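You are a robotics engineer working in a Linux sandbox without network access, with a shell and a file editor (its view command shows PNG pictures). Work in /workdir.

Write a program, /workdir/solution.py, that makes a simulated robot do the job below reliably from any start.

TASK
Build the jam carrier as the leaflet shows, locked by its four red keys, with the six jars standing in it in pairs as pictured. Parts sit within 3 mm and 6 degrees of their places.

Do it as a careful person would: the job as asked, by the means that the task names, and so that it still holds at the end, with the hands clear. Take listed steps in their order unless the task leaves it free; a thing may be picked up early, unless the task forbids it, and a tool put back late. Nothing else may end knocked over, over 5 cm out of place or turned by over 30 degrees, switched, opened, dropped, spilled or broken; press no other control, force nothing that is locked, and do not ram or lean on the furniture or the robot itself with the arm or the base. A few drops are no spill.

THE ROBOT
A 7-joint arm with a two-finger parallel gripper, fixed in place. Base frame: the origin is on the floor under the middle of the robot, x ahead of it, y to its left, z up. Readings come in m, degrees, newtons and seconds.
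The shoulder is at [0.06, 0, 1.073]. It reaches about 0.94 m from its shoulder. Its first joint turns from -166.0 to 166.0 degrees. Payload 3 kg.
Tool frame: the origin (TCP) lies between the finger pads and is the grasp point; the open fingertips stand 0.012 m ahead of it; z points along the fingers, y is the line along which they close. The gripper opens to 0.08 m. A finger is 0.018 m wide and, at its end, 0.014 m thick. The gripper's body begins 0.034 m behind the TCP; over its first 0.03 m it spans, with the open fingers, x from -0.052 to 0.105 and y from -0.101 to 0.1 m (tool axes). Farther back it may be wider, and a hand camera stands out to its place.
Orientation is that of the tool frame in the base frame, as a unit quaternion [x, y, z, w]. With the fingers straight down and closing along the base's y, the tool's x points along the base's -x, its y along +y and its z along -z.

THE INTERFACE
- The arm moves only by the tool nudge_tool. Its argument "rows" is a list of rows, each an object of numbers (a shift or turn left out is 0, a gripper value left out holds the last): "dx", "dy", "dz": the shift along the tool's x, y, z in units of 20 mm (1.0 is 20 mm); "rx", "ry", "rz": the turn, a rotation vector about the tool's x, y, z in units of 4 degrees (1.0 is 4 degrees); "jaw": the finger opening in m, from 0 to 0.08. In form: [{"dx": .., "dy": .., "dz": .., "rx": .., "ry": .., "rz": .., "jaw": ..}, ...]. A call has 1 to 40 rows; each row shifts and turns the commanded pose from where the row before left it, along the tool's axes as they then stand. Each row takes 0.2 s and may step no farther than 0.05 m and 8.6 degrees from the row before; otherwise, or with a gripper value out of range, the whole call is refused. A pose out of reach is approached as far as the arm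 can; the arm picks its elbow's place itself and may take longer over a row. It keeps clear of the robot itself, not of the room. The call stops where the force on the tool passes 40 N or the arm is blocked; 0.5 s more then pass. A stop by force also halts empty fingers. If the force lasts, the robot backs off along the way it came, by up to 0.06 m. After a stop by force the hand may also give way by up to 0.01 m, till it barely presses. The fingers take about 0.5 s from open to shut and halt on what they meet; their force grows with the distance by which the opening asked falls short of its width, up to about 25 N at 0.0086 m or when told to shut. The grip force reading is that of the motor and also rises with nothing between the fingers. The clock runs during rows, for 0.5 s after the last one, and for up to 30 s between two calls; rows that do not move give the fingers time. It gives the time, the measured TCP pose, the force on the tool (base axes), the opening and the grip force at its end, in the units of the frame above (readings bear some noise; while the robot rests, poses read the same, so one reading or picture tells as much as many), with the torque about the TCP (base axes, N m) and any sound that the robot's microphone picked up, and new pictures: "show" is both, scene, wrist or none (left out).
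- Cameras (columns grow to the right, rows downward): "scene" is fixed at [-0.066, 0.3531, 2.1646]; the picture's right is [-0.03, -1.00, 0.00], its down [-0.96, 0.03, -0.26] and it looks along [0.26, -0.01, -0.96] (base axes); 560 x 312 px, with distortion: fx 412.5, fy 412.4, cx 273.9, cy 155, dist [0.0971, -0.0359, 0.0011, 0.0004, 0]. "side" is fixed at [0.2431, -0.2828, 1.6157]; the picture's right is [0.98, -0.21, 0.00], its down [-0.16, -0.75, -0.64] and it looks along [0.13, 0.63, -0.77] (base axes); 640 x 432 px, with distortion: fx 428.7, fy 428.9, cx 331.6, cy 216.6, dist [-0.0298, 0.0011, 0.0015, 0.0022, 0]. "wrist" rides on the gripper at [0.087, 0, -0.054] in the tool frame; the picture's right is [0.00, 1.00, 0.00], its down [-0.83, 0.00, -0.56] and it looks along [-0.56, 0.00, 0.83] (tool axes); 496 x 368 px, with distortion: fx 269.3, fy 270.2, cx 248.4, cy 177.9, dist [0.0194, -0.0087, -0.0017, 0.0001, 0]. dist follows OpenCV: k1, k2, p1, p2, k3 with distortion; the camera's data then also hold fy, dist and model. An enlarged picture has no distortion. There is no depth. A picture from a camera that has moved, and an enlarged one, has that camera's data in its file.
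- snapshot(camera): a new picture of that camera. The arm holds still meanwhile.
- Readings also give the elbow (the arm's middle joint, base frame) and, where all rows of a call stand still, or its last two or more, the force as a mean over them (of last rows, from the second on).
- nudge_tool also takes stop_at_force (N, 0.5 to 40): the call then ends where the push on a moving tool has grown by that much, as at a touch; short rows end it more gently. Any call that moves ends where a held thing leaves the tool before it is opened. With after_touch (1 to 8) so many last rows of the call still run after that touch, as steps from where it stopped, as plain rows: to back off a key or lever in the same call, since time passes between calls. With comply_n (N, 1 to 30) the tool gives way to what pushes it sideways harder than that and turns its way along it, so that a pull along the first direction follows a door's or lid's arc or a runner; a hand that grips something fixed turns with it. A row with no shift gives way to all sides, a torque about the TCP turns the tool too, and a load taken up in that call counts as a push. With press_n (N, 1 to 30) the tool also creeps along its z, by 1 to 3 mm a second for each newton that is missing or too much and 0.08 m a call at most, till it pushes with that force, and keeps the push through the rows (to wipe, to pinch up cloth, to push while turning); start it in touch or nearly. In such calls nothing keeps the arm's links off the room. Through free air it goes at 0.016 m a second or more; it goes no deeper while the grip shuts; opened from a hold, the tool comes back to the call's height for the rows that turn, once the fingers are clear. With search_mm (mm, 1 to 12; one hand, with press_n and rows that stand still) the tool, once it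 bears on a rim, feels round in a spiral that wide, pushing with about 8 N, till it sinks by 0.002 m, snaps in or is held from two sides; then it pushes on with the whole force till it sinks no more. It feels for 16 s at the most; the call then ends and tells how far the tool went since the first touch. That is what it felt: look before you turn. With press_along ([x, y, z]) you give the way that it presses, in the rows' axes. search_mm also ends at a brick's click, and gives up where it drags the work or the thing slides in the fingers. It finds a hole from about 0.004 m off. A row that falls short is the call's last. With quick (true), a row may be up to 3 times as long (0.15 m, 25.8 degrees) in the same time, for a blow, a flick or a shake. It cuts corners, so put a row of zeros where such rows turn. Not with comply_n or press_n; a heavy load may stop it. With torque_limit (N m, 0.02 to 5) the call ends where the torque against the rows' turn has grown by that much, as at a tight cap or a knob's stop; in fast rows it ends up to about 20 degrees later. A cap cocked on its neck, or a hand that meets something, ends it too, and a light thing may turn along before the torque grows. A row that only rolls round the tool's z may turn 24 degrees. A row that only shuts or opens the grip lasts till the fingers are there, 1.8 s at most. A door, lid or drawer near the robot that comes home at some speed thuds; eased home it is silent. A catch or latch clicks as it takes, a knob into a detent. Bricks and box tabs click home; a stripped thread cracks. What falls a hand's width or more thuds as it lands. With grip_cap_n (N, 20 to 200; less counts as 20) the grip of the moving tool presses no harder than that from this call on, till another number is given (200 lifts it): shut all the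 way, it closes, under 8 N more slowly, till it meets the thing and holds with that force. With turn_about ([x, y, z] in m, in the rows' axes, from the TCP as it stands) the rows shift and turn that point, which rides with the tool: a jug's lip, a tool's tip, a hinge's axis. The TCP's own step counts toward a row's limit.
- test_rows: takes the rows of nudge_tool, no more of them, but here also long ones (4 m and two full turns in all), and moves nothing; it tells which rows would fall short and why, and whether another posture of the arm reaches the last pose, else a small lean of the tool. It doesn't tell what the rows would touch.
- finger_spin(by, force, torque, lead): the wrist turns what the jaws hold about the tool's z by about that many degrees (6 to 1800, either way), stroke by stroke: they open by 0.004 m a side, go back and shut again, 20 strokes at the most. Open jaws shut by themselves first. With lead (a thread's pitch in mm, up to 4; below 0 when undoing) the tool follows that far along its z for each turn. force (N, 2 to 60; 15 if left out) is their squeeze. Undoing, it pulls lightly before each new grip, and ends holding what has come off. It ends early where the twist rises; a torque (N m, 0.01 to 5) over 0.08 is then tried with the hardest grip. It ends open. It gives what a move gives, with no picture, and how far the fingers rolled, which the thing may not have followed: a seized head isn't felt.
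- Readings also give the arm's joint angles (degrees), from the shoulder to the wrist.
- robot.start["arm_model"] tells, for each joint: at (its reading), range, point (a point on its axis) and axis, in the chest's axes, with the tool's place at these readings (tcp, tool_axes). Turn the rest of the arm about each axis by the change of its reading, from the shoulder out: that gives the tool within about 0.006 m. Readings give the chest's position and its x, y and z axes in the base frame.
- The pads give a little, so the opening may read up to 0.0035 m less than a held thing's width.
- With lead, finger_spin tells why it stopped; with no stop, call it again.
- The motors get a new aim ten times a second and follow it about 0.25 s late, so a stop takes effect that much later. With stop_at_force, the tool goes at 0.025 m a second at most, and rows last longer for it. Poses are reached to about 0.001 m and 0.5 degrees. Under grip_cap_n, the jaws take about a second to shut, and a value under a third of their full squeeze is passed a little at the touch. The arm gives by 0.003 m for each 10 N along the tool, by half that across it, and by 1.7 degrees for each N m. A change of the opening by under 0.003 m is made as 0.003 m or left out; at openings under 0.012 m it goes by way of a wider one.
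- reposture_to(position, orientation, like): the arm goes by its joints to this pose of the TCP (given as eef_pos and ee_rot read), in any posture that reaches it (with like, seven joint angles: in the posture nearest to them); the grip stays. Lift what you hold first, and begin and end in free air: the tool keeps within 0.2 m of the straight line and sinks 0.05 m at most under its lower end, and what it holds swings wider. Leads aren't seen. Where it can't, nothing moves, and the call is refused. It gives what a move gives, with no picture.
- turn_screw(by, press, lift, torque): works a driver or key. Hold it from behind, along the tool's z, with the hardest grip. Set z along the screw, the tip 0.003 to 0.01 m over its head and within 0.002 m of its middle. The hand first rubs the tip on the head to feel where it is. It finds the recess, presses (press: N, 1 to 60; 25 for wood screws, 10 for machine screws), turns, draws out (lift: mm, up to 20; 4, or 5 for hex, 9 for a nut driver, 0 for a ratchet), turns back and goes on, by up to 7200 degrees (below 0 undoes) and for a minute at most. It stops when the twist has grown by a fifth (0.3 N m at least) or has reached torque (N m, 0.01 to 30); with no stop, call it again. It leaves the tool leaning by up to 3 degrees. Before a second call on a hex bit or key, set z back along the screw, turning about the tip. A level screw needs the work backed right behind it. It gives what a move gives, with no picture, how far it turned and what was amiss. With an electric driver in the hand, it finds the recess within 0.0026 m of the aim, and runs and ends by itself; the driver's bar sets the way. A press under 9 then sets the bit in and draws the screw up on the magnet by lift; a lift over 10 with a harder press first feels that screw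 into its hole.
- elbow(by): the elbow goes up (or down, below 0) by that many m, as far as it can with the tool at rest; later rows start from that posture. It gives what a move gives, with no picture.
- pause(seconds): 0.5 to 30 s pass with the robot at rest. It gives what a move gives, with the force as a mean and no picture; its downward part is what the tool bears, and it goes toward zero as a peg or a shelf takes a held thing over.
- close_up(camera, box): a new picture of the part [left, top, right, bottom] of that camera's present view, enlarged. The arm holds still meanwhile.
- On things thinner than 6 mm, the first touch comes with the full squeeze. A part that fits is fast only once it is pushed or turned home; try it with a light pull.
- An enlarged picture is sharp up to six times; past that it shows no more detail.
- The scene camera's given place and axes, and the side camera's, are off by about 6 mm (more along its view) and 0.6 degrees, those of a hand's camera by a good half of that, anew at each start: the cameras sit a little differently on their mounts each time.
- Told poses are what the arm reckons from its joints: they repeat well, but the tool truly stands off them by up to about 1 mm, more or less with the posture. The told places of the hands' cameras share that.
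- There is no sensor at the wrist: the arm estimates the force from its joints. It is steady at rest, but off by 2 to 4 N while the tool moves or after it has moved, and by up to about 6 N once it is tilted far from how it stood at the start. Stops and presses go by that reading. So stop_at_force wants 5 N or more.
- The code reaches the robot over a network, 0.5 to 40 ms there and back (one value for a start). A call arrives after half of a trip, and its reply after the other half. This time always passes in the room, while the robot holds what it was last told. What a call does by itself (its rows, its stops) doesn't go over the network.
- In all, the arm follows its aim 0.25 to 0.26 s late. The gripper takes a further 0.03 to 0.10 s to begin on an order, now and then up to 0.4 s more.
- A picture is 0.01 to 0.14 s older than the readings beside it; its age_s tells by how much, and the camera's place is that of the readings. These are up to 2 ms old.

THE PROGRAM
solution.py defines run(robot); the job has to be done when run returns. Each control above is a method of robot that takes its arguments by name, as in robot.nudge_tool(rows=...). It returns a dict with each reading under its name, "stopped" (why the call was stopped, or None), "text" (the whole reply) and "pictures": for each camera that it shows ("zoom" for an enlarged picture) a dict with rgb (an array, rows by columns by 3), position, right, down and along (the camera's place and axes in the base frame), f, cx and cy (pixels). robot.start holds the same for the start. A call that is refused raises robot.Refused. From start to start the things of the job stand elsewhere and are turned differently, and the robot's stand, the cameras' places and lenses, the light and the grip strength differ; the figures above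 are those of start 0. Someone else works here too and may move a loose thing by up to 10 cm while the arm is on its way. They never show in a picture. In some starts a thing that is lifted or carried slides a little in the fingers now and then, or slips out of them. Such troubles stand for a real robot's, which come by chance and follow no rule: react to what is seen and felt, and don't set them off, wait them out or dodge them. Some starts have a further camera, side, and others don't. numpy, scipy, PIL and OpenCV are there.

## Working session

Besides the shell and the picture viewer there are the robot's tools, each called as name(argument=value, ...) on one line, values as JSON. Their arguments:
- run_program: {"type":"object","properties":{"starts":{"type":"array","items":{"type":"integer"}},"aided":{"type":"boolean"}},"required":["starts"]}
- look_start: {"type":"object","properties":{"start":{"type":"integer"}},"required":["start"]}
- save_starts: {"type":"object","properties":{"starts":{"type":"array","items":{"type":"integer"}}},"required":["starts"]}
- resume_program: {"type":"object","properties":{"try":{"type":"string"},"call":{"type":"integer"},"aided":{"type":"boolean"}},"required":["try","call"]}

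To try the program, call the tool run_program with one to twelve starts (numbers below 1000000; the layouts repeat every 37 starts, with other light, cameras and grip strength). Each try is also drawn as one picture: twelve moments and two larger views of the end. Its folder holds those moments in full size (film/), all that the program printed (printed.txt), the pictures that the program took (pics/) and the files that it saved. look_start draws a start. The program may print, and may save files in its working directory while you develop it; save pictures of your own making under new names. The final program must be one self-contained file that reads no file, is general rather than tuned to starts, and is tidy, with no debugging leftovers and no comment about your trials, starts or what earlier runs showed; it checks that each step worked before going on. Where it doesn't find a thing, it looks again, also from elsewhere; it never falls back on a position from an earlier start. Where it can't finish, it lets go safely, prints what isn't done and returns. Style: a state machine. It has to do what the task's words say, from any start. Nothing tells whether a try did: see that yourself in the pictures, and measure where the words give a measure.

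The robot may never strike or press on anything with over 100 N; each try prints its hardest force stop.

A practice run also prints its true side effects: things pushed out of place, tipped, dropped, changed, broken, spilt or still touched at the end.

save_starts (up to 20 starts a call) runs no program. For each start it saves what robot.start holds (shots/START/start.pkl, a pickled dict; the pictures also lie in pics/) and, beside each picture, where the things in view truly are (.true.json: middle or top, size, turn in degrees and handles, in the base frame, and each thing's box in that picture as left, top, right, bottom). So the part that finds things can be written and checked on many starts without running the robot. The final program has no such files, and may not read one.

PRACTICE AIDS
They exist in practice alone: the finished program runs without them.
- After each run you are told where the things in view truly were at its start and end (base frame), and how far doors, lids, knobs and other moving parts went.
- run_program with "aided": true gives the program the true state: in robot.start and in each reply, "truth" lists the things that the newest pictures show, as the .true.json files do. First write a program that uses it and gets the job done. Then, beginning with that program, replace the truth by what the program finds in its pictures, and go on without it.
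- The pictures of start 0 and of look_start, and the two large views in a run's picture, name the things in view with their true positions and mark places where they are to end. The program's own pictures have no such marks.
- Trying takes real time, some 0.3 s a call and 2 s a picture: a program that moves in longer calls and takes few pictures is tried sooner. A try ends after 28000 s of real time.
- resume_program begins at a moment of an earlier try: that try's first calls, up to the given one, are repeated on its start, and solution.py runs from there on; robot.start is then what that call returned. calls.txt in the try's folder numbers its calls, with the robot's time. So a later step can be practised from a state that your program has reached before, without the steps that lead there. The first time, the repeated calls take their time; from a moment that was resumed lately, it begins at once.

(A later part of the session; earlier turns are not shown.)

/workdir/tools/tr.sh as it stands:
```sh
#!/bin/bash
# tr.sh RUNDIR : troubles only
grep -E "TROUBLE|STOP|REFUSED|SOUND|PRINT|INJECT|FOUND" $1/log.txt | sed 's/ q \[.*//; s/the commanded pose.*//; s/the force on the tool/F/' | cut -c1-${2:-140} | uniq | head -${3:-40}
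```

run_program(starts=[7,8,10,11,14,15,16])

```text
start 7: the program ran to its end; ended at 1299 s after 864 calls; force stops 2, the hardest at 69 N; side effects: none; picture: runs/023_start7/film.png
truly, at the start (base frame, m): carrier floor middle [0.298, 0.382, 0.752], turned 152.0 degrees; carrier end middle [0.179, 0.654, 0.827], turned -33.0 degrees; carrier side middle [0.052, 0.597, 0.771], turned -50.0 degrees; short divider middle [-0.055, 0.599, 0.766], turned -50.0 degrees; carrier end middle [0.206, 0.696, 0.827], turned -33.0 degrees; carrier side middle [0.083, 0.623, 0.771], turned -50.0 degrees; short divider middle [0.037, 0.491, 0.766], turned -50.0 degrees; long divider middle [0.022, 0.571, 0.769], turned -50.0 degrees; handle bar middle [0.175, 0.313, 0.748], turned -47.0 degrees; wooden key middle [0.368, 0.128, 0.759], turned -105.0 degrees; wooden key middle [0.368, 0.207, 0.759], turned 94.0 degrees; wooden key middle [0.449, 0.005, 0.759], turned -124.0 degrees; wooden key middle [0.56, -0.026, 0.759], turned -142.0 degrees; damson jam jar middle [0.625, 0.218, 0.777], turned 132.0 degrees; damson jam jar middle [0.471, 0.231, 0.777], turned 94.0 degrees; quince jam jar middle [0.58, 0.068, 0.777], turned 63.0 degrees
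truly, at the end (base frame, m): carrier floor middle [0.508, 0.215, 0.752], turned 57.0 degrees; carrier end middle [0.559, 0.296, 0.82], turned 147.0 degrees; carrier side middle [0.561, 0.181, 0.787], turned 57.0 degrees; short divider middle [0.522, 0.24, 0.785], turned 147.0 degrees; carrier end middle [0.456, 0.135, 0.82], turned -33.0 degrees; carrier side middle [0.453, 0.25, 0.787], turned -123.0 degrees; short divider middle [0.489, 0.189, 0.786], turned 151.0 degrees; long divider middle [0.506, 0.215, 0.783], turned -123.0 degrees; handle bar middle [0.484, 0.187, 0.87], turned -119.0 degrees; wooden key middle [0.178, -0.015, 0.054], turned -79.0 degrees; wooden key middle [0.449, 0.123, 0.763], turned 57.0 degrees; wooden key middle [0.566, 0.307, 0.763], turned -123.0 degrees; wooden key middle [0.56, -0.026, 0.759], turned -142.0 degrees; damson jam jar middle [0.51, 0.283, 0.801], turned 33.0 degrees; damson jam jar middle [0.566, 0.255, 0.801], turned -146.0 degrees; quince jam jar middle [0.475, 0.229, 0.801], turned 132.0 degrees
Stopped because the floor is not to be found. Not done: key, key, bar
steps left 2 troubles 12

start 8: the program ran to its end; ended at 951 s after 701 calls; force stops 0; side effects: none; picture: runs/023_start8/film.png
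truly, at the start (base frame, m): carrier floor middle [0.457, 0.449, 0.752], turned -139.0 degrees; carrier end middle [0.329, 0.621, 0.827], turned -19.0 degrees; carrier side middle [0.154, 0.579, 0.771], turned -46.0 degrees; short divider middle [0.048, 0.575, 0.766], turned -46.0 degrees; carrier end middle [0.345, 0.668, 0.827], turned -19.0 degrees; carrier side middle [0.183, 0.607, 0.771], turned -46.0 degrees; short divider middle [0.146, 0.472, 0.766], turned -46.0 degrees; long divider middle [0.126, 0.551, 0.769], turned -46.0 degrees; handle bar middle [0.493, 0.328, 0.748], turned 46.0 degrees; wooden key middle [0.401, 0.178, 0.759], turned 12.0 degrees; wooden key middle [0.552, 0.162, 0.759], turned 177.0 degrees; wooden key middle [0.508, 0.04, 0.759], turned -150.0 degrees; wooden key middle [0.636, -0.086, 0.759], turned 95.0 degrees; damson jam jar middle [0.702, 0.181, 0.777], turned -127.0 degrees; damson jam jar middle [0.527, 0.235, 0.777], turned 16.0 degrees; quince jam jar middle [0.732, -0.007, 0.777], turned -133.0 degrees
truly, at the end (base frame, m): carrier floor middle [0.397, 0.401, 0.752], turned -109.0 degrees; carrier end middle [0.366, 0.31, 0.819], turned -19.0 degrees; carrier side middle [0.336, 0.421, 0.787], turned -109.0 degrees; short divider middle [0.387, 0.371, 0.782], turned 161.0 degrees; carrier end middle [0.428, 0.491, 0.82], turned 161.0 degrees; carrier side middle [0.457, 0.38, 0.787], turned 71.0 degrees; short divider middle [0.407, 0.429, 0.782], turned -19.0 degrees; long divider middle [0.397, 0.4, 0.779], turned -109.0 degrees; handle bar middle [0.397, 0.4, 0.876], turned 71.0 degrees; wooden key middle [0.432, 0.503, 0.883], turned 71.0 degrees; wooden key middle [0.361, 0.297, 0.882], turned 71.0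 degrees; wooden key middle [0.361, 0.298, 0.763], turned 71.0 degrees; wooden key middle [0.432, 0.504, 0.763], turned -108.0 degrees; damson jam jar middle [0.347, 0.353, 0.801], turned 19.0 degrees; damson jam jar middle [0.407, 0.331, 0.801], turned -50.0 degrees; quince jam jar middle [0.365, 0.411, 0.801], turned -115.0 degrees
steps left 0 troubles 1

start 10: the program ran to its end; ended at 1120 s after 857 calls; force stops 0; side effects: none; picture: runs/023_start10/film.png
truly, at the start (base frame, m): carrier floor middle [0.44, 0.517, 0.752], turned 78.0 degrees; carrier end middle [0.261, 0.709, 0.827], turned -54.0 degrees; carrier side middle [0.112, 0.642, 0.771], turned -46.0 degrees; short divider middle [0.005, 0.637, 0.766], turned -46.0 degrees; carrier end middle [0.301, 0.738, 0.827], turned -54.0 degrees; carrier side middle [0.141, 0.67, 0.771], turned -46.0 degrees; short divider middle [0.104, 0.535, 0.766], turned -46.0 degrees; long divider middle [0.083, 0.614, 0.769], turned -46.0 degrees; handle bar middle [0.271, 0.388, 0.748], turned -36.0 degrees; wooden key middle [0.575, 0.297, 0.759], turned -164.0 degrees; wooden key middle [0.448, 0.222, 0.763], turned -47.0 degrees; wooden key middle [0.643, 0.219, 0.759], turned -107.0 degrees; wooden key middle [0.637, 0.145, 0.759], turned 73.0 degrees; damson jam jar middle [0.723, 0.44, 0.777], turned 134.0 degrees; damson jam jar middle [0.528, 0.343, 0.777], turned 43.0 degrees; quince jam jar middle [0.75, 0.151, 0.777], turned 87.0 degrees
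truly, at the end (base frame, m): carrier floor middle [0.499, 0.499, 0.752], turned 157.0 degrees; carrier end middle [0.586, 0.463, 0.82], turned 67.0 degrees; carrier side middle [0.474, 0.44, 0.787], turned -23.0 degrees; short divider middle [0.527, 0.487, 0.782], turned 67.0 degrees; carrier end middle [0.411, 0.536, 0.82], turned -113.0 degrees; carrier side middle [0.524, 0.558, 0.787], turned 157.0 degrees; short divider middle [0.471, 0.511, 0.782], turned 67.0 degrees; long divider middle [0.499, 0.499, 0.779], turned 157.0 degrees; handle bar middle [0.5, 0.499, 0.876], turned 157.0 degrees; wooden key middle [0.398, 0.541, 0.763], turned 157.0 degrees; wooden key middle [0.399, 0.542, 0.883], turned 157.0 degrees; wooden key middle [0.599, 0.458, 0.883], turned -23.0 degrees; wooden key middle [0.599, 0.457, 0.763], turned 157.0 degrees; damson jam jar middle [0.569, 0.504, 0.801], turned 162.0 degrees; damson jam jar middle [0.545, 0.446, 0.801], turned -12.0 degrees; quince jam jar middle [0.487, 0.469, 0.801], turned 25.0 degrees
steps left 0 troubles 2

start 11: the program ran to its end; ended at 861 s after 686 calls; force stops 0; side effects: none; picture: runs/023_start11/film.png
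truly, at the start (base frame, m): carrier floor middle [0.284, 0.464, 0.752], turned -142.0 degrees; carrier end middle [0.197, 0.742, 0.827], turned -29.0 degrees; carrier side middle [0.015, 0.605, 0.771], turned -45.0 degrees; short divider middle [-0.092, 0.598, 0.766], turned -45.0 degrees; carrier end middle [0.221, 0.786, 0.827], turned -29.0 degrees; carrier side middle [0.043, 0.634, 0.771], turned -45.0 degrees; short divider middle [0.01, 0.498, 0.766], turned -45.0 degrees; long divider middle [-0.013, 0.577, 0.769], turned -45.0 degrees; handle bar middle [0.199, 0.306, 0.748], turned -47.0 degrees; wooden key middle [0.347, 0.159, 0.759], turned -76.0 degrees; wooden key middle [0.382, 0.121, 0.759], turned 110.0 degrees; wooden key middle [0.448, 0.196, 0.748], turned 68.0 degrees; wooden key middle [0.475, 0.104, 0.763], turned -46.0 degrees; damson jam jar middle [0.602, 0.341, 0.777], turned 0.0 degrees; damson jam jar middle [0.419, 0.28, 0.777], turned -50.0 degrees; quince jam jar middle [0.58, 0.096, 0.777], turned -68.0 degrees
truly, at the end (base frame, m): carrier floor middle [0.319, 0.498, 0.752], turned -52.0 degrees; carrier end middle [0.261, 0.574, 0.82], turned 37.0 degrees; carrier side middle [0.37, 0.537, 0.787], turned 128.0 degrees; short divider middle [0.301, 0.522, 0.782], turned -142.0 degrees; carrier end middle [0.377, 0.423, 0.819], turned 38.0 degrees; carrier side middle [0.268, 0.459, 0.787], turned -52.0 degrees; short divider middle [0.338, 0.474, 0.782], turned -142.0 degrees; long divider middle [0.319, 0.498, 0.779], turned -52.0 degrees; handle bar middle [0.319, 0.498, 0.876], turned -52.0 degrees; wooden key middle [0.386, 0.412, 0.882], turned -52.0 degrees; wooden key middle [0.385, 0.412, 0.763], turned 128.0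 degrees; wooden key middle [0.252, 0.585, 0.763], turned 128.0 degrees; wooden key middle [0.253, 0.584, 0.883], turned -52.0 degrees; damson jam jar middle [0.257, 0.528, 0.801], turned 84.0 degrees; damson jam jar middle [0.306, 0.565, 0.801], turned -14.0 degrees; quince jam jar middle [0.292, 0.48, 0.801], turned 165.0 degrees
The tomato jar does not look as if it is in its place.
steps left 0 troubles 0

start 14: the program ran to its end; ended at 889 s after 704 calls; force stops 0; side effects: none; picture: runs/023_start14/film.png
truly, at the start (base frame, m): carrier floor middle [0.356, 0.459, 0.752], turned -81.0 degrees; carrier end middle [0.205, 0.706, 0.827], turned -35.0 degrees; carrier side middle [0.07, 0.592, 0.771], turned -51.0 degrees; short divider middle [-0.037, 0.597, 0.766], turned -51.0 degrees; carrier end middle [0.234, 0.747, 0.827], turned -35.0 degrees; carrier side middle [0.101, 0.618, 0.771], turned -51.0 degrees; short divider middle [0.053, 0.487, 0.766], turned -51.0 degrees; long divider middle [0.039, 0.567, 0.769], turned -51.0 degrees; handle bar middle [0.254, 0.293, 0.748], turned -47.0 degrees; wooden key middle [0.391, 0.087, 0.759], turned -174.0 degrees; wooden key middle [0.435, 0.114, 0.763], turned -46.0 degrees; wooden key middle [0.492, 0.2, 0.759], turned 76.0 degrees; wooden key middle [0.56, 0.003, 0.759], turned -57.0 degrees; damson jam jar middle [0.553, 0.265, 0.777], turned -68.0 degrees; damson jam jar middle [0.446, 0.245, 0.777], turned -35.0 degrees; quince jam jar middle [0.683, 0.157, 0.777], turned -67.0 degrees
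truly, at the end (base frame, m): carrier floor middle [0.4, 0.461, 0.752], turned -32.0 degrees; carrier end middle [0.481, 0.411, 0.819], turned 59.0 degrees; carrier side middle [0.367, 0.406, 0.787], turned 148.0 degrees; short divider middle [0.426, 0.445, 0.782], turned -121.0 degrees; carrier end middle [0.319, 0.51, 0.82], turned -121.0 degrees; carrier side middle [0.434, 0.516, 0.787], turned 148.0 degrees; short divider middle [0.374, 0.477, 0.782], turned -122.0 degrees; long divider middle [0.4, 0.461, 0.779], turned 148.0 degrees; handle bar middle [0.401, 0.461, 0.876], turned -31.0 degrees; wooden key middle [0.308, 0.517, 0.883], turned -32.0 degrees; wooden key middle [0.493, 0.404, 0.882], turned -32.0 degrees; wooden key middle [0.307, 0.518, 0.763], turned -32.0 degrees; wooden key middle [0.493, 0.404, 0.763], turned -31.0 degrees; damson jam jar middle [0.437, 0.403, 0.801], turned 136.0 degrees; damson jam jar middle [0.47, 0.455, 0.801], turned 87.0 degrees; quince jam jar middle [0.418, 0.489, 0.801], turned 11.0 degrees
steps left 0 troubles 0

start 15: the program ran to its end; ended at 951 s after 727 calls; force stops 0; side effects: none; picture: runs/023_start15/film.png
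truly, at the start (base frame, m): carrier floor middle [0.483, 0.459, 0.752], turned 108.0 degrees; carrier end middle [0.337, 0.737, 0.827], turned -45.0 degrees; carrier side middle [0.241, 0.647, 0.771], turned -46.0 degrees; short divider middle [0.135, 0.641, 0.766], turned -46.0 degrees; carrier end middle [0.372, 0.772, 0.827], turned -45.0 degrees; carrier side middle [0.27, 0.675, 0.771], turned -46.0 degrees; short divider middle [0.234, 0.54, 0.766], turned -46.0 degrees; long divider middle [0.213, 0.619, 0.769], turned -46.0 degrees; handle bar middle [0.354, 0.344, 0.748], turned 146.0 degrees; wooden key middle [0.468, 0.233, 0.759], turned -105.0 degrees; wooden key middle [0.597, 0.095, 0.759], turned -132.0 degrees; wooden key middle [0.721, 0.016, 0.759], turned -116.0 degrees; wooden key middle [0.765, 0.049, 0.759], turned -64.0 degrees; damson jam jar middle [0.791, 0.395, 0.777], turned -132.0 degrees; damson jam jar middle [0.64, 0.237, 0.777], turned -60.0 degrees; quince jam jar middle [0.784, 0.237, 0.777], turned 157.0 degrees
truly, at the end (base frame, m): carrier floor middle [0.58, 0.5, 0.752], turned 138.0 degrees; carrier end middle [0.651, 0.436, 0.819], turned 48.0 degrees; carrier side middle [0.537, 0.452, 0.787], turned -42.0 degrees; short divider middle [0.603, 0.479, 0.782], turned -132.0 degrees; carrier end middle [0.509, 0.564, 0.819], turned -132.0 degrees; carrier side middle [0.623, 0.548, 0.787], turned 138.0 degrees; short divider middle [0.557, 0.52, 0.782], turned -132.0 degrees; long divider middle [0.58, 0.5, 0.779], turned -42.0 degrees; handle bar middle [0.58, 0.5, 0.875], turned -42.0 degrees; wooden key middle [0.499, 0.573, 0.763], turned 136.0 degrees; wooden key middle [0.661, 0.427, 0.763], turned 138.0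 degrees; wooden key middle [0.661, 0.427, 0.882], turned 138.0 degrees; wooden key middle [0.5, 0.573, 0.882], turned -42.0 degrees; damson jam jar middle [0.605, 0.435, 0.801], turned -177.0 degrees; damson jam jar middle [0.648, 0.481, 0.801], turned -121.0 degrees; quince jam jar middle [0.558, 0.477, 0.801], turned 32.0 degrees
steps left 0 troubles 0

start 16: the program ran to its end; ended at 948 s after 752 calls; force stops 0; side effects: none; picture: runs/023_start16/film.png
truly, at the start (base frame, m): carrier floor middle [0.459, 0.51, 0.752], turned 97.0 degrees; carrier end middle [0.242, 0.788, 0.827], turned -66.0 degrees; carrier side middle [0.147, 0.657, 0.771], turned -48.0 degrees; short divider middle [0.04, 0.656, 0.766], turned -48.0 degrees; carrier end middle [0.288, 0.808, 0.827], turned -66.0 degrees; carrier side middle [0.176, 0.684, 0.771], turned -48.0 degrees; short divider middle [0.135, 0.551, 0.766], turned -48.0 degrees; long divider middle [0.117, 0.631, 0.769], turned -48.0 degrees; handle bar middle [0.309, 0.354, 0.748], turned -50.0 degrees; wooden key middle [0.522, 0.222, 0.759], turned 62.0 degrees; wooden key middle [0.488, 0.264, 0.759], turned 162.0 degrees; wooden key middle [0.53, 0.153, 0.763], turned -45.0 degrees; wooden key middle [0.599, 0.267, 0.759], turned 7.0 degrees; damson jam jar middle [0.787, 0.408, 0.777], turned -11.0 degrees; damson jam jar middle [0.552, 0.313, 0.777], turned 72.0 degrees; quince jam jar middle [0.729, 0.099, 0.777], turned -94.0 degrees
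truly, at the end (base frame, m): carrier floor middle [0.521, 0.52, 0.752], turned 146.0 degrees; carrier end middle [0.601, 0.468, 0.819], turned 56.0 degrees; carrier side middle [0.486, 0.467, 0.787], turned -34.0 degrees; short divider middle [0.547, 0.502, 0.782], turned -124.0 degrees; carrier end middle [0.442, 0.574, 0.819], turned -124.0 degrees; carrier side middle [0.557, 0.573, 0.787], turned 146.0 degrees; short divider middle [0.496, 0.537, 0.782], turned 56.0 degrees; long divider middle [0.522, 0.52, 0.779], turned 146.0 degrees; handle bar middle [0.522, 0.52, 0.875], turned 146.0 degrees; wooden key middle [0.612, 0.46, 0.763], turned 146.0 degrees; wooden key middle [0.43, 0.581, 0.763], turned -34.0 degrees; wooden key middle [0.431, 0.58, 0.882], turned -34.0 degrees; wooden key middle [0.613, 0.46, 0.882], turned -33.0 degrees; damson jam jar middle [0.554, 0.459, 0.801], turned -43.0 degrees; damson jam jar middle [0.59, 0.514, 0.801], turned 17.0 degrees; quince jam jar middle [0.542, 0.546, 0.801], turned 4.0 degrees
steps left 0 troubles 2
```

```bash
cd /workdir && for s in 7 8 10 11 16; do echo "== $s"; bash tools/tr.sh runs/023_start$s 200 60; done
```

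```text
== 7
FOUND key [9, 10] (array([368.3, 207. , 759.7]), 'up', array([0., -0., 1.]))
FOUND key [11, 12] (array([367.6, 128.7, 760.1]), 'up', array([0., -0., 1.]))
FOUND key [13, 14] (array([559.4, -25.8, 760.3]), 'up', array([-0., 0., 1.]))
FOUND key [15, 16] (array([448.9, 5.1, 759.9]), 'up', array([0., -0., 1.]))
STOP nudge_tool stopped in row 5: F changed by as much as was asked; 
TROUBLE the bar does not go in call 616 pic 188
TROUBLE the bar is not in its place call 664 pic 202
FOUND bar [203, 204, 205] (array([379.1, 453.9, 867.6]), 'up', array([0.1, 0. , 1.]))
FOUND bar [206, 207] None
STOP nudge_tool stopped in row 4: F passed its limit at 55 N (the readings are from after the stop); 
TROUBLE the arm was stopped on its way: stopped in row 4: F passed its limit at 55 N (the readings are from after the stop); the commanded call 692 pic 213
TROUBLE the carrier is not where it was call 699 pic 215
STOP nudge_tool stopped in row 10: F passed its limit at 69 N (the readings are from after the stop); 
TROUBLE the arm was stopped on its way: stopped in row 10: F passed its limit at 69 N (the readings are from after the stop); the commande call 702 pic 215
FOUND floor [216, 217, 218] None
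SOUND ['heard: thud, thud, thud, thud']
FOUND floor [216, 217, 218, 219, 220, 221, 222, 223] None
TROUBLE the floor is not to be found call 727 pic 223
FOUND bar [224, 225, 226] None
FOUND bar [224, 225, 226, 227, 228, 229, 230, 231] (array([448.3, 49.8, 751.2]), 'up', array([0., 1., -0.]))
REFUSED reposture_to it found no way there; nothing moved [-24.131626380860936, -49.54681762316504, 40.52490651513939, 151.07232776746125, 38.96270917598744, 76.55005232180292, 11.279154258034934]
REFUSED reposture_to it found no way there; nothing moved [-26.9586613458561, -51.60197991021451, 43.791336693272825, 153.06458389708575, 41.03262701549154, 75.8536814944274, 11.702994611950945]
REFUSED reposture_to it found no way there; nothing moved [-29.595716564024684, -53.519033112722866, 46.83825930041675, 154.92295830264024, 42.96344418168596, 75.20410752493315, 12.098352444734786]
REFUSED reposture_to it found no way there; nothing moved [-32.07425940753059, -55.320852984737925, 49.70203256182677, 156.669626537612, 44.77820067082505, 74.59357919684761, 12.469945470288092]
REFUSED reposture_to it found no way there; nothing moved [-34.421916620481966, -57.02752326887627, 52.41457714059894, 158.32405760432064, 46.49712442178645, 74.01529133835987, 12.821915600241008]
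REFUSED reposture_to it found no way there; nothing moved [-36.659552334159244, -58.65421150862092, 55.0, 159.9009547851618, 48.13549187723106, 73.46410458170753, 13.157390868344635]
FOUND bar [232, 233] (array([427.6, 72.2, 747.6]), 'up', array([-0., -0., 1.]))
TROUBLE the key is not where it was call 758 pic 233
FOUND floor [234, 235, 236] None
FOUND floor [234, 235, 236, 237, 238, 239, 240, 241] None
TROUBLE the floor is not to be found call 778 pic 241
FOUND key [242, 243, 244] (array([450.5, 124.4, 758.9]), 'up', array([-0., 0., 1.]))
FOUND key [245, 246] (array([448.9, 123.7, 762.4]), 'up', array([-0., -0., 1.]))
FOUND floor [247, 248, 249] None
FOUND floor [247, 248, 249, 250, 251, 252, 253, 254] None
TROUBLE the floor is not to be found call 808 pic 254
FOUND floor [255, 256, 257] None
FOUND floor [255, 256, 257, 258, 259, 260, 261, 262] None
TROUBLE the floor is not to be found call 826 pic 262
FOUND floor [263, 264, 265] None
FOUND floor [263, 264, 265, 266, 267, 268, 269, 270] None
TROUBLE the floor is not to be found call 844 pic 270
FOUND floor [271, 272, 273] None
FOUND floor [271, 272, 273, 274, 275, 276, 277, 278] None
TROUBLE the floor is not to be found call 862 pic 278
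PRINT Stopped because the floor is not to be found. Not done: key, key, bar
== 8
FOUND key [9, 10] (array([552.9, 162.4, 758.9]), 'up', array([-0., -0., 1.]))
FOUND key [11, 12] (array([401.1, 178.2, 759.3]), 'up', array([-0., -0., 1.]))
FOUND key [13, 14] (array([507.5, 39.8, 760.1]), 'up', array([-0., -0., 1.]))
FOUND key [15, 16] (array([636. , -85.6, 759.5]), 'up', array([0., -0., 1.]))
TROUBLE the long divider does not go in call 315 pic 97
== 10
FOUND key [9, 10] (array([575.1, 297.5, 759.4]), 'up', array([-0., -0., 1.]))
FOUND key [11, 12] (array([643.1, 218.7, 759.3]), 'up', array([0., -0., 1.]))
FOUND key [13, 14] (array([636.7, 145.4, 759.1]), 'up', array([-0., 0., 1.]))
STOP nudge_tool stopped in row 6: F changed by as much as was asked; 
STOP reposture_to the held thing left the tool; 
TROUBLE the arm was stopped on its way: the held thing left the tool; 
FOUND key [212, 213, 214] (array([647.8, 286.2, 747.3]), 'up', array([-0., 1., -0.]))
FOUND key [215, 216] (array([647.3, 286.3, 748.3]), 'up', array([-0., 1., 0.]))
TROUBLE the key is not where it was call 720 pic 227
FOUND key [228, 229, 230] (array([650.1, 309.7, 747.2]), 'up', array([-0., 1., -0.]))
FOUND key [231, 232] (array([649.9, 310. , 748.1]), 'up', array([-0., 1., 0.]))
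== 11
FOUND key [9, 10] (array([347. , 158.3, 760.4]), 'up', array([0., -0., 1.]))
FOUND key [11, 12] (array([447.9, 196. , 748.5]), 'up', array([-1., -0., 0.]))
FOUND key [13, 14] (array([382.2, 121.3, 759.9]), 'up', array([0., -0., 1.]))
STOP nudge_tool stopped in row 6: F changed by as much as was asked; 
PRINT The tomato jar does not look as if it is in its place.
== 16
FOUND key [9, 10] (array([488. , 264.4, 758.9]), 'up', array([0., 0., 1.]))
FOUND key [11, 12] (array([521.7, 222.4, 758.9]), 'up', array([-0., 0., 1.]))
FOUND key [13, 14] (array([597.9, 267.2, 758.8]), 'up', array([0., -0., 1.]))
TROUBLE the key is not where it was call 51 pic 21
FOUND key [22, 23, 24] (array([487.9, 263.9, 757.9]), 'up', array([0., 0., 1.]))
FOUND key [25, 26] (array([487.9, 264.1, 758.9]), 'up', array([0., -0., 1.]))
TROUBLE the damson jar is not where it was call 65 pic 26
FOUND damson jar [27, 28, 29] (array([464.7, 313.5, 776.1]), 'up', array([-0., 0., 1.]))
FOUND damson jar [30, 31] (array([464.5, 313.9, 776.3]), 'up', array([-0., -0., 1.]))
```

View /workdir/runs/023_start7/film.png

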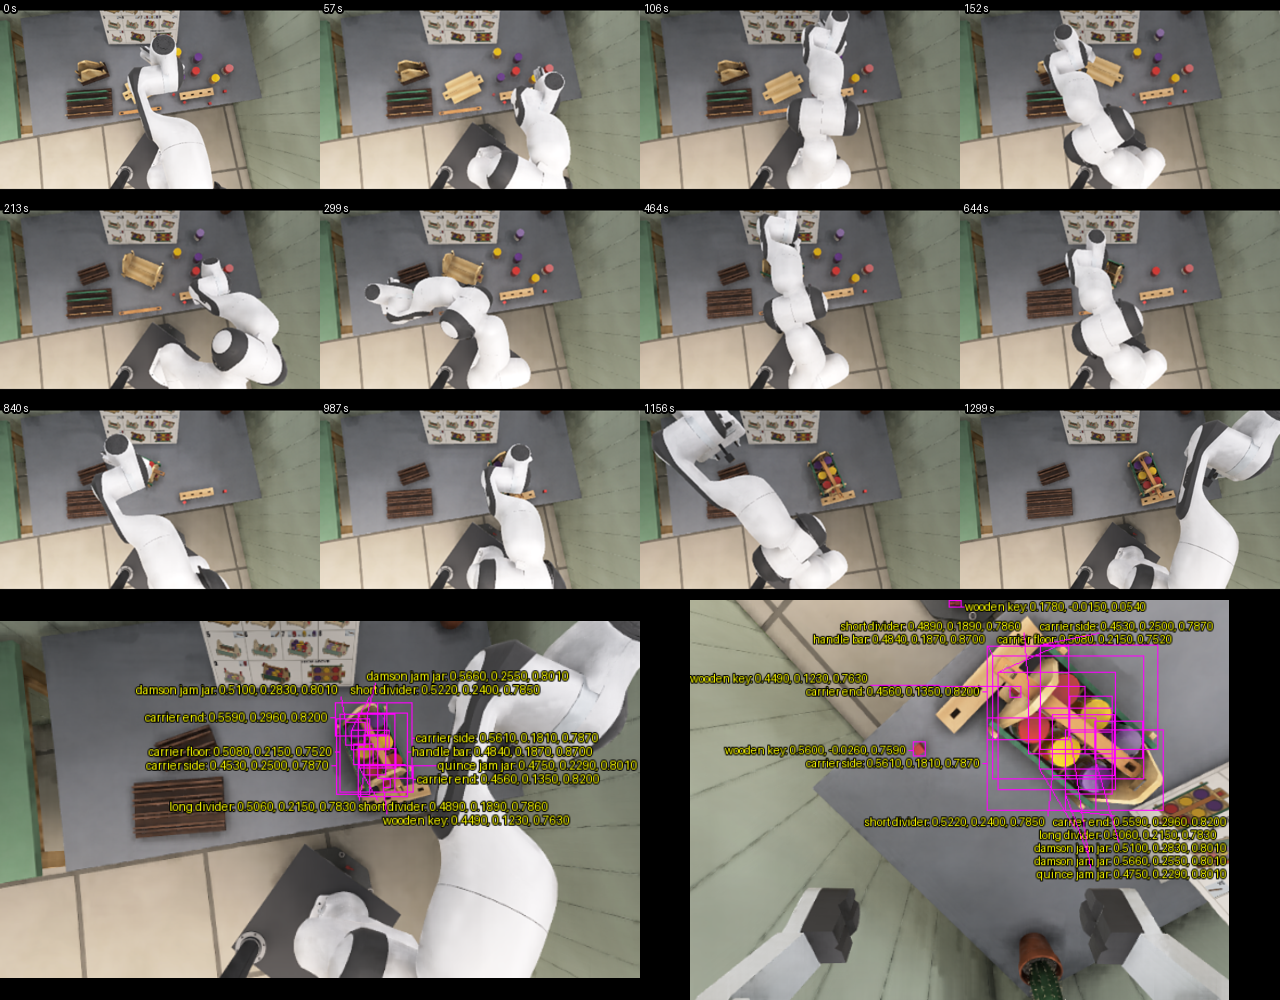

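```bash
cd /workdir && grep -n "call 616\|call 664\|call 692\|call 702" runs/023_start7/log.txt | cut -c1-80; awk '/==thread_bar/{c++} c>=1' runs/023_start7/log.txt | head -120 | cut -c1-230
```

```text
490:TROUBLE the bar does not go in call 616 pic 188
491:== recover bar call 616 t 809.0 cpu 81 mb 293 q [49. 20. 9. 121. -6. 39. -41
532:TROUBLE the bar is not in its place call 664 pic 202
533:== recover bar call 664 t 866.9 cpu 84 mb 293 q [62. -8. -12. 128. -2. 60. -
559:TROUBLE the arm was stopped on its way: stopped in row 4: the force on the t
560:== recover bar call 692 t 911.5 cpu 98 mb 293 q [45. 21. -9. 125. 25. 31. -8
570:TROUBLE the arm was stopped on its way: stopped in row 10: the force on the 
571:== recover bar call 702 t 930.5 cpu 100 mb 293 q [48. 14. -15. 141. -9. 19. 
```

```bash
cd /workdir && cat src/c_arm.py && cat exp/devtail.py
```

```text
# ---------------------------------------------------------------- the arm

DOWN = pose(np.diag([-1.0, 1.0, -1.0]))
CAMERA = shift(86.7, 0, -53.8) @ spin(Y, -34.2) @ spin(Z, 90)


class Trouble(Exception):
    """A step has not gone as it should; `lost` is a thing that has to be found again."""

    def __init__(self, message, lost=None):
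        super().__init__(message)
        self.lost = lost


class Kinematics:
    def __init__(self, start):
        model = start['arm_model']
        chest = pose(np.array(start['chest axes']).T, np.array(start['chest position']) * 1000)
        self.at, self.range = np.array(model['at']), np.array(model['range'])
        self.points = apply(chest, np.array(model['point']) * 1000)
        self.axes = unit(np.array(model['axis']) @ chest[:3, :3].T)
        self.tool = chest @ pose(Rotation.from_matrix(np.array(model['tool_axes']).T).as_matrix(), np.array(model['tcp']) * 1000)
        self.shoulder = self.points[0]

    def forward(self, q):
        """For rows of joint angles: the tool's poses, and the points and axes of the joints."""
        turns = Rotation.from_rotvec((np.radians(q - self.at)[..., None] * self.axes).reshape(-1, 3))
        links = np.tile(np.eye(4), (len(q), 7, 1, 1))
        links[..., :3, :3] = turns.as_matrix().reshape(len(q), 7, 3, 3)
        links[..., :3, 3] = self.points - (links[..., :3, :3] @ self.points[..., None])[..., 0]
        for k in range(1, 7):
            links[:, k] = links[:, k - 1] @ links[:, k]
        points = (links[..., :3, :3] @ self.points[..., None])[..., 0] + links[..., :3, 3]
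        return links[:, 6] @ self.tool, points, (links[..., :3, :3] @ self.axes[..., None])[..., 0]

    def solve(self, poses):
        """Joint angles for some tool poses, and the degrees each has to spare (below 0: out of reach).

        The elbow stays up unless a joint comes near its limit.
        """
        poses = np.array(poses)
        q, spare = self.settle(poses, self._guess(poses, 0.0))
        for swivel in (30.0, -30.0, 55.0, -55.0):
            tight = np.flatnonzero((spare < 12) & (q[:, 3] > 42))
            if len(tight):
                other, more = self.settle(poses[tight], self._guess(poses[tight], swivel))
                more -= abs(swivel) / 20
                better = more > spare[tight]
                q[tight[better]], spare[tight[better]] = other[better], more[better]
        return q, spare

    def _guess(self, poses, swivel):
        wrist = poses[:, :3, 3] - 200 * poses[:, :3, 2] - self.shoulder
        q = np.tile([0.0, 15, swivel, 110, 0, 55, 0], (len(poses), 1))
        q[:, 0] = heading(wrist.T) - swivel
        twist = self.forward(q)[0][:, :3, :3].transpose(0, 2, 1) @ poses[:, :3, :3]
        roll = np.degrees(np.arctan2(twist[:, 1, 0] - twist[:, 0, 1], twist[:, 0, 0] + twist[:, 1, 1]))
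        q[:, 6] = roll * np.sign(self.axes[6] @ self.tool[:3, 2])
        return q

    def settle(self, poses, q):
        """Like solve, but from given joint angles and keeping the elbow's swivel."""
        poses, q = np.array(poses), np.array(q, float)
        swivel, middle = q[:, 2].copy(), self.range[6].mean()
        for _ in range(24):
            tool, points, axes = self.forward(q)
            turn = Rotation.from_matrix(poses[:, :3, :3] @ tool[:, :3, :3].transpose(0, 2, 1)).as_rotvec()
            error = np.c_[(poses - tool)[:, :3, 3] / 300, turn, np.radians(swivel - q[:, 2])]
            J = np.concatenate([np.cross(axes, tool[:, None, :3, 3] - points) / 300, axes,
                                np.broadcast_to(np.eye(7)[2][:, None], (len(q), 7, 1))], 2)
            step = np.degrees(np.linalg.solve(J @ J.transpose(0, 2, 1) + 1e-3 * np.eye(7), J @ error[..., None])[..., 0])
            q += step * np.minimum(1, 25 / np.abs(step).max(1, keepdims=True).clip(1e-9))
            q[:, 3] = q[:, 3].clip(28, 179)
        q[:, 4], q[:, 6] = wrap(q[:, 4]), middle + wrap(q[:, 6] - middle)
        spare = np.minimum(q - self.range[:, 0], self.range[:, 1] - q).min(1)
        spare = np.minimum(spare, q[:, 3] - 30)
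        return q, np.where(np.abs(error[:, :6]).max(1) < 0.003, spare, -99.0)


@functools.lru_cache
def hand_blocks(gap):
    """The empty hand as boxes: their frames in the tool's frame, and their half sizes."""
    def block(x0, x1, y0, y1, z0, z1):
        return shift((x0 + x1) / 2, (y0 + y1) / 2, (z0 + z1) / 2), np.array([x1 - x0, y1 - y0, z1 - z0]) / 2

    blocks = [block(-21, 21, -102, 102, -50, -34), block(-30, 30, -102, 102, -102, -50),
              block(-52, -28, -19, 19, -87, -45), block(-45, 45, -45, 45, -240, -102), block(-35, 35, -95, 0, -175, -110),
              block(-12, 12, 0, 102, -118, -102), (CAMERA @ shift(0, 0, -6), np.array([14.0, 14.0, 16.0])),
              (shift(56, 0, -79) @ spin(Y, -22), np.array([38.0, 8.0, 8.0]))]
    for turn in (spin(Z, 0), spin(Z, 180)):
        for x, y0, y1, z0, z1 in ((9, 0, 14, -7, 12), (10.5, 6, 21, -16, -7), (10.5, 11, 27, -34, -16)):
            frame, half = block(-x, x, gap / 2 + y0, gap / 2 + y1, z0, z1)
            blocks.append((turn @ frame, half))
    return np.array([frame for frame, _ in blocks]), np.array([half for _, half in blocks])


def blocks_of(gap, load):
    """The hand as boxes, with one more for a load that is given as its shape and its pose in the hand."""
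    frames, halves = hand_blocks(round(gap))
    if load is None:
        return frames, halves
    shape, within = load
    return np.vstack([frames, [within @ shift(*shape.middle)]]), np.vstack([halves, (shape.high - shape.low) / 2])


def box_distance(points, half):
    d = np.abs(points) - half
    return np.linalg.norm(d.clip(0), axis=-1) + d.max(-1).clip(None, 0)


class Obstacles:
    """The table and the things on it, to be kept clear of."""
    FAR = 30.0

    def __init__(self, bodies, table):
        self.table = table
        points = np.vstack([np.empty((0, 3))] + [apply(T, shape.cloud) for shape, T in bodies])
        self.points = points[points[:, 2] > table + 4].astype(np.float32)

    def clearance(self, tool, gap, load=None):
        """How near the hand and its load come to anything."""
        frames, halves = blocks_of(gap, load)
        frames = tool @ frames
        extents = (np.abs(frames[:, :3, :3]) @ halves[..., None])[..., 0]
        lows, highs = frames[:, :3, 3] - extents, frames[:, :3, 3] + extents
        least = min(self.FAR, lows[:, 2].min() - self.table)
        points = self._within(self.points, lows.min(0) - least, highs.max(0) + least) if least > 0 else []
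        for frame, half, low, high in zip(frames, halves, lows, highs) if len(points) else ():
            near = self._within(points, low - max(least, 0), high + max(least, 0))
            if len(near):
                least = min(least, box_distance(apply(inv(frame), near), half).min())
        return least

    def arm_clearance(self, joints):
        """How near the wrist and the forearm come to anything."""
        balls = np.linspace(joints[5], joints[3], 6)[:4]
        near = self._within(self.points, balls.min(0) - 100, balls.max(0) + 100)
        least = np.linalg.norm(near[::3, None] - balls, axis=2).min() if len(near) else np.inf
        return min(least, balls[:, 2].min() - self.table) - 70

    @staticmethod
    def _within(points, low, high):
        for k in (2, 0, 1):
            points = points[(points[:, k] > low[k]) & (points[:, k] < high[k])]
        return points


class Relief:
    """A map of how high the things stand, widened by a safe margin, to tell how low the loaded hand can pass."""
    CELL, HALF, MARGIN = 10.0, 160, 25.0

    def __init__(self, obstacles, gap, load):
        heights = np.full((2 * self.HALF,) * 2, obstacles.table, np.float32)
        np.maximum.at(heights, self._cells(obstacles.points), obstacles.points[:, 2])
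        self.heights = cv2.dilate(heights, np.uint8(np.hypot(*np.mgrid[-3:4, -3:4]) < 3.7)) + self.MARGIN
        self.points = np.vstack([apply(frame, list(itertools.product(*[np.linspace(-h, h, int(h / 14) + 2) for h in half])))
                                 for frame, half in zip(*blocks_of(gap, load))])

    def _cells(self, points):
        return tuple(np.clip(points[..., k] / self.CELL + self.HALF, 0, 2 * self.HALF - 1).astype(int) for k in (0, 1))

    def lowest(self, tool, offsets=np.zeros(3)):
        """The least height for the tool in this pose, or for each of some level offsets from it."""
        points = apply(tool, self.points).astype(np.float32)
        return tool[2, 3] + (self.heights[self._cells(points + np.float32(offsets)[..., None, :])] - points[:, 2]).max(-1)


class Arm:
    """Moves the tool through poses and takes pictures."""

    def __init__(self, robot):
        self.robot = robot
        self.kinematics = Kinematics(robot.start)
        self.mount, self.grey = CAMERA, (0.0, 0.0)
        self._read(robot.start)
        self.aim, self.drift, self.jaw = self.tool, 0.5, self.gap

    def _read(self, reply):
        self.tool = pose(Rotation.from_quat(reply['ee_rot']).as_matrix(), np.array(reply['eef_pos']) * 1000)
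        self.joints, self.gap = np.array(reply['joint angles']), reply['finger_gap'] * 1000
        self.force, self.stopped = np.array(reply['wrist_force']), reply['stopped']
        return reply

    def _row(self, step):
        row = dict(zip(('dx', 'dy', 'dz', 'rx', 'ry', 'rz'), (six_of(step) / (20, 20, 20, 4, 4, 4)).tolist()))
        return dict(row, jaw=float(np.clip(self.jaw, 0, 80)) / 1000)

    def move(self, *poses, speed=200.0, feel=None, free=True):
        """Goes straight from pose to pose; tells whether it got to the end.

        With `feel` it stops at a push of so many newtons. `free` says that nothing should bear on the tool.
        """
        path = [self.aim]
        for goal in poses:
            start = path[-1]
            distance, angle = apart(start, goal)
            count = int(max(distance / speed, angle / min(38.0, 0.5 * speed + 3)) * 5) + 1
            path += [between(start, goal, (k + 1) / count) for k in range(count)]
        options = {} if feel is None else dict(stop_at_force=float(feel))
        for first in range(0, len(path) - 1, 40):
            part = path[first:first + 41]
            self._read(self.robot.nudge_tool(rows=[self._row(inv(a) @ b) for a, b in zip(part, part[1:])], **options))
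            self.aim = part[-1]
            distance, angle = apart(self.aim, self.tool)
            if self.stopped or distance > 12 or angle > 5:
                self.aim, self.drift = self.tool, 0.5
                return False
        if free and poses:
            trust = 1.0 if apart(self.aim, self.tool)[0] > 2.5 else self.drift ** 2 / (self.drift ** 2 + 0.3 ** 2)
            self.aim = between(self.aim, self.tool, trust)
            self.drift = 0.3 if trust == 1.0 else max(self.drift * np.sqrt(1 - trust), 0.13)
        return True

    def follow(self, sweep, goal):
        """Goes to a goal by way of some joint angles, which are kept to where the posture matters."""
        across, done = self.kinematics.forward(sweep)[0], 0
        if not self._close_in(across[0]):
            return False
        if abs(sweep[-1, 2] - sweep[0, 2]) > 25 or np.abs(sweep[:, 4]).max() > 75:
            for stop in range(1, len(sweep)):
                onward = sweep[done:stop + 2]
                straight = self.kinematics.forward(np.linspace(onward[0], onward[-1], len(onward)))[0]
                if stop + 1 == len(sweep) or np.abs(straight - across[done:stop + 2])[:, :3, 3].max() > 7 \
                        or (np.abs(onward[-1] - onward[0]) > (35, 35, 40, 50, 80, 70, 130)).any():
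                    done = stop if self._repose(across[stop], sweep[stop]) else done
                    if self.stopped:
                        return False
        return self.move(*across[:done:-2][::-1]) and self._close_in(goal)

    def _close_in(self, T):
        return apart(self.aim, T)[0] < 1 or self.move(T, speed=110)

    def _repose(self, T, joints):
        """Goes to a pose by the joints; tells whether the robot has taken that order."""
        try:
            self._read(self.robot.reposture_to(position=(T[:3, 3] / 1000).tolist(), like=joints.tolist(),
                                               orientation=Rotation.from_matrix(T[:3, :3]).as_quat().tolist()))
        except self.robot.Refused:
            return False
        self.aim, self.drift = self.tool, 0.5
        return True

    def open(self, gap):
        self.jaw = gap
        self._read(self.robot.nudge_tool(rows=[self._row(np.eye(4))]))

    def picture(self, points=None, most=5.0):
        """A picture from the hand camera, enlarged as far as it still shows these points."""
        whole = self.robot.start['pictures']['wrist']
        size = np.array(whole['rgb'].shape[1::-1])
        data = None
        if points is not None:
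            seen = apply(inv(self.tool @ self.mount), points)
            pixels = np.clip(seen[:, :2] / seen[:, 2:].clip(1) * whole['f'] + (whole['cx'], whole['cy']), 0, size)
            share = max(np.max((np.ptp(pixels, axis=0) + 16) / size), 1 / most)
            if share < 0.8:
                corner = np.clip((pixels.min(0) + pixels.max(0) - share * size) / 2, 0, size - share * size)
                window = np.r_[corner, corner + share * size].tolist()
                data = self.robot.close_up(camera='wrist', box=window)['pictures']['zoom']
        if data is None:
            data = self.robot.snapshot(camera='wrist')['pictures']['wrist']
        return Picture(data, self.tool, self.mount, fingers(self.tool, self.gap), self.grey)


# ================================================================ development only
import resource, pickle, base64, sys, time, traceback, zlib
from PIL import Image as _Image
np.set_printoptions(precision=1, suppress=True, linewidth=220)
_LOG = []
_D = dict(calls=0, pics=0, last=None, clock=0)
def log(*a):
    with open('log.txt', 'a') as f: f.write(' '.join(' '.join(str(x) for x in a).split(' ') if a[0] == 'PRINT' else ' '.join(str(x) for x in a).split()).replace('[ ', '[').replace(' ]', ']') + '\n')
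_print = print
def print(*a):
    log('PRINT', *a); _print(*a)
class _Robot:
    def __init__(s, r): s.r = r; s.start = r.start; s.Refused = r.Refused
    def __getattr__(s, n):
        f = getattr(s.r, n)
        def g(**k):
            _D['calls'] += 1
            try: r = f(**k)
            except s.Refused as e: log('   REFUSED', n, str(e)[:300], k.get('like')); raise
            r = r; _D['last'] = r; _D['clock'] = r.get('clock') or _D['clock']
            if r.get('stopped'): log('   STOP', n, r['stopped'], '|', r['text'][:300].replace('\n', ' '))
            snd = [l for l in r['text'].split('\n') if 'sound' in l.lower() or 'hear' in l.lower()]
            if snd: log('   SOUND', snd)
            return r
        return g
_NAMES = {id(v): k for k, v in list(globals().items()) if isinstance(v, Shape)}
_pic = Arm.picture
def _picture(self, *a, **k):
    p = _pic(self, *a, **k); _D['pics'] += 1; p.n = _D['pics']; p.drawn = []
    pickle.dump(dict(rgb=p.rgb.clip(0, 255).round().astype(np.uint8), f=p.f, c=p.c, tool=p.tool, camera=p.camera, gap=self.gap, grey=self.grey, truth=_D['last'].get('truth')), open('p%03d.pkl' % p.n, 'wb'))
    return p
Arm.picture = _picture
_fit = Fit.__init__
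def _fit_init(self, shape, guess, pictures, slack, *a, **k):
    _fit(self, shape, guess, pictures, slack, *a, **k)
    who = sys._getframe(1).f_code.co_name
    if who not in ('best', 'calibrate'):
        log('   fit', who, _NAMES.get(id(shape), 'group'), [getattr(p, 'n', 0) for p in pictures], 'six', self.six, 'sup %.2f n %d' % (self.support, self.seen))
        with open('fits.pkl', 'ab') as f:
            pickle.dump(dict(who=who, shape=_NAMES.get(id(shape)) or [(_NAMES[id(s)], T) for s, T in shape.bodies], guess=guess, pose=self.pose, slack=slack, frame=self.frame, colour=self.colour,
                             pics=[getattr(p, 'n', 0) for p in pictures], others=[(_NAMES[id(s)], T) for s, T in self.others]), f)
Fit.__init__ = _fit_init
_mv = Arm.move
def _move(self, *poses, **k):
    ok = _mv(self, *poses, **k)
    if poses and (not ok or not k.get('free', True) or k.get('feel')):
        d = (self.tool[:3, 3] - poses[-1][:3, 3]); job = _D['job']
        R = job.world.floor.pose[:3, :3] if job.world.floor else np.eye(3)
        extra = ''
        if job.held is not None and job.move.step: extra = 'part-seat %s' % six_of(shift(*-job.move.seat[:3,3]) @ job.in_carrier() @ inv(pose(job.move.seat[:3,:3])))
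        log('   move', sys._getframe(1).f_code.co_name, ok, 'err', d @ R, 'ang %.2f' % apart(self.tool, poses[-1])[1], 'F', self.force @ R, 'gap %.1f' % self.gap, extra)
    return ok
Arm.move = _move
_open = Arm.open
def _open2(self, gap):
    _open(self, gap)
    if gap == 0: log('   closed %.1f' % self.gap, 'F', self.force)
Arm.open = _open2
_sb = Job.see_bar
def _sb2(self, pictures):
    ok = _sb(self, pictures); b = self.world.bar
    log('   RESULT bar', ok, None if b.seat is None else apply(b.seat, BAR.middle)); return ok
Job.see_bar = _sb2
_seated = Job.seated
def _seated2(self, thing, seat, fit, within):
    ok = _seated(self, thing, seat, fit, within)
    M = shift(*apply(seat, thing.shape.middle))
    log('   RESULT', thing.kind.name, ok, six_of(inv(M) @ inv(self.world.floor.pose) @ fit.pose @ inv(seat) @ M), 'sup %.2f n %d' % (fit.support, fit.seen))
    return ok
Job.seated = _seated2
_tinit = Trouble.__init__
def _tinit2(self, m, lost=None): _tinit(self, m, lost); log('   TROUBLE', m[:150], 'call', _D['calls'], 'pic', _D['pics'])
Trouble.__init__ = _tinit2
_expect = Job.expect
def _expect2(self, T, within, points=None):
    P = self.move.thing.shape.corners if points is None else points
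    log('   expect %.1f of %.1f' % (np.linalg.norm(apply(self.in_carrier(), P) - apply(T, P), axis=1).max(), within), six_of(shift(*-T[:3,3]) @ self.in_carrier() @ inv(pose(T[:3,:3])))); return _expect(self, T, within, points)
_rec = recognise
def recognise(kind, pictures, known, middle, radius, fallen=False):
    T = _rec(kind, pictures, known, middle, radius, fallen)
    if fallen:
        log('   FOUND', kind.name, [p.n for p in pictures], None if T is None else (apply(T, kind.shape.middle), 'up', T[2, :3].round(2)))
        with open('recs.pkl', 'ab') as f: pickle.dump(dict(kind=kind.name, pics=[p.n for p in pictures], known=[(_NAMES[id(s)], P, c) for s, P, c in known], middle=middle, radius=radius, T=T), f)
    return T
Job.expect = _expect2
def _dump(job):
    kinds = {v.name: v for v in list(globals().values()) + JARS if isinstance(v, Kind)}
    w = job.world
    return dict(v2=1, table=w.table, outline=w.outline, things=[(t.kind.name, t.pose, t.seat) for t in w.things], mount=job.arm.mount, grey=job.arm.grey, aim=job.arm.aim, jaw=job.arm.jaw,
                left=[job._all.index(s) for s in job.steps], may_drag=job.may_drag, calls=_D['calls'], pics=_D['pics'], start={k: v for k, v in _D['start'].items() if k in ('arm_model', 'chest axes', 'chest position')},
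                cams={n: {k: (v if k != 'rgb' else v.shape) for k, v in c.items()} for n, c in _D['start']['pictures'].items()})
def _load(robot, d):
    kinds = {v.name: v for v in list(globals().values()) + JARS if isinstance(v, Kind)}
    robot.start = dict(robot.start, **d['start'])
    robot.start['pictures'] = {n: dict(c, rgb=np.zeros(c['rgb'], np.uint8)) for n, c in d['cams'].items()}
    job = Job(robot); w = job.world; w.table, w.outline = d['table'], d['outline']
    for n, T, seat in d['things']:
        t = Thing(kinds[n], T); t.seat = seat; w.things.append(t)
    w.floor = w.of(CARRIER_FLOOR)[0]
    job.arm.mount, job.arm.grey, job.arm.aim, job.arm.jaw, job.may_drag = d['mount'], d['grey'], d['aim'], d['jaw'], d['may_drag']
    job._all = list(job.steps); job.steps = [job._all[k] for k in (d['left'] if 'v2' in d else [k - 2 * (k > 16) for k in d['left'] if k not in (15, 16)])]
    _D['calls'], _D['pics'] = d['calls'], d['pics']
    return job
def _wrap(name):
    f = getattr(Job, name)
    def g(self):
        if name == 'choose':
            pickle.dump(_dump(self), open('state_%04d.pkl' % _D['calls'], 'wb'))
            if STOP_LEFT is not None and len(self.steps) <= STOP_LEFT: log('dev stop'); return None
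        t = time.process_time(); m = self.move
        log('==', name, (m.thing.kind.name if m and name != 'choose' else 'left %d' % len(self.steps)), 'call', _D['calls'], 't', _D['clock'], 'cpu %.0f' % t, 'mb', resource.getrusage(0).ru_maxrss >> 10, 'q', self.arm.joints.round())
        return f(self)
    g.__name__ = name
    setattr(Job, name, g)
for _n in STATES:
    if hasattr(Job, _n): _wrap(_n)
def run(robot):
    robot = _Robot(robot)
    try:
        if RESUME:
            job = _load(robot, pickle.loads(zlib.decompress(base64.b64decode(RESUME)))); first = job.choose
        else:
            job = Job(robot); job._all = list(job.steps); first = job.survey
        _D['job'] = job; _D['start'] = robot.start
        job.run(first)
    except Exception:
        print(traceback.format_exc()[-1200:])
    pickle.dump(_dump(job), open('state_end.pkl', 'wb'))
    _print('steps left', len(job.steps), 'troubles', open('log.txt').read().count('TROUBLE'))
```

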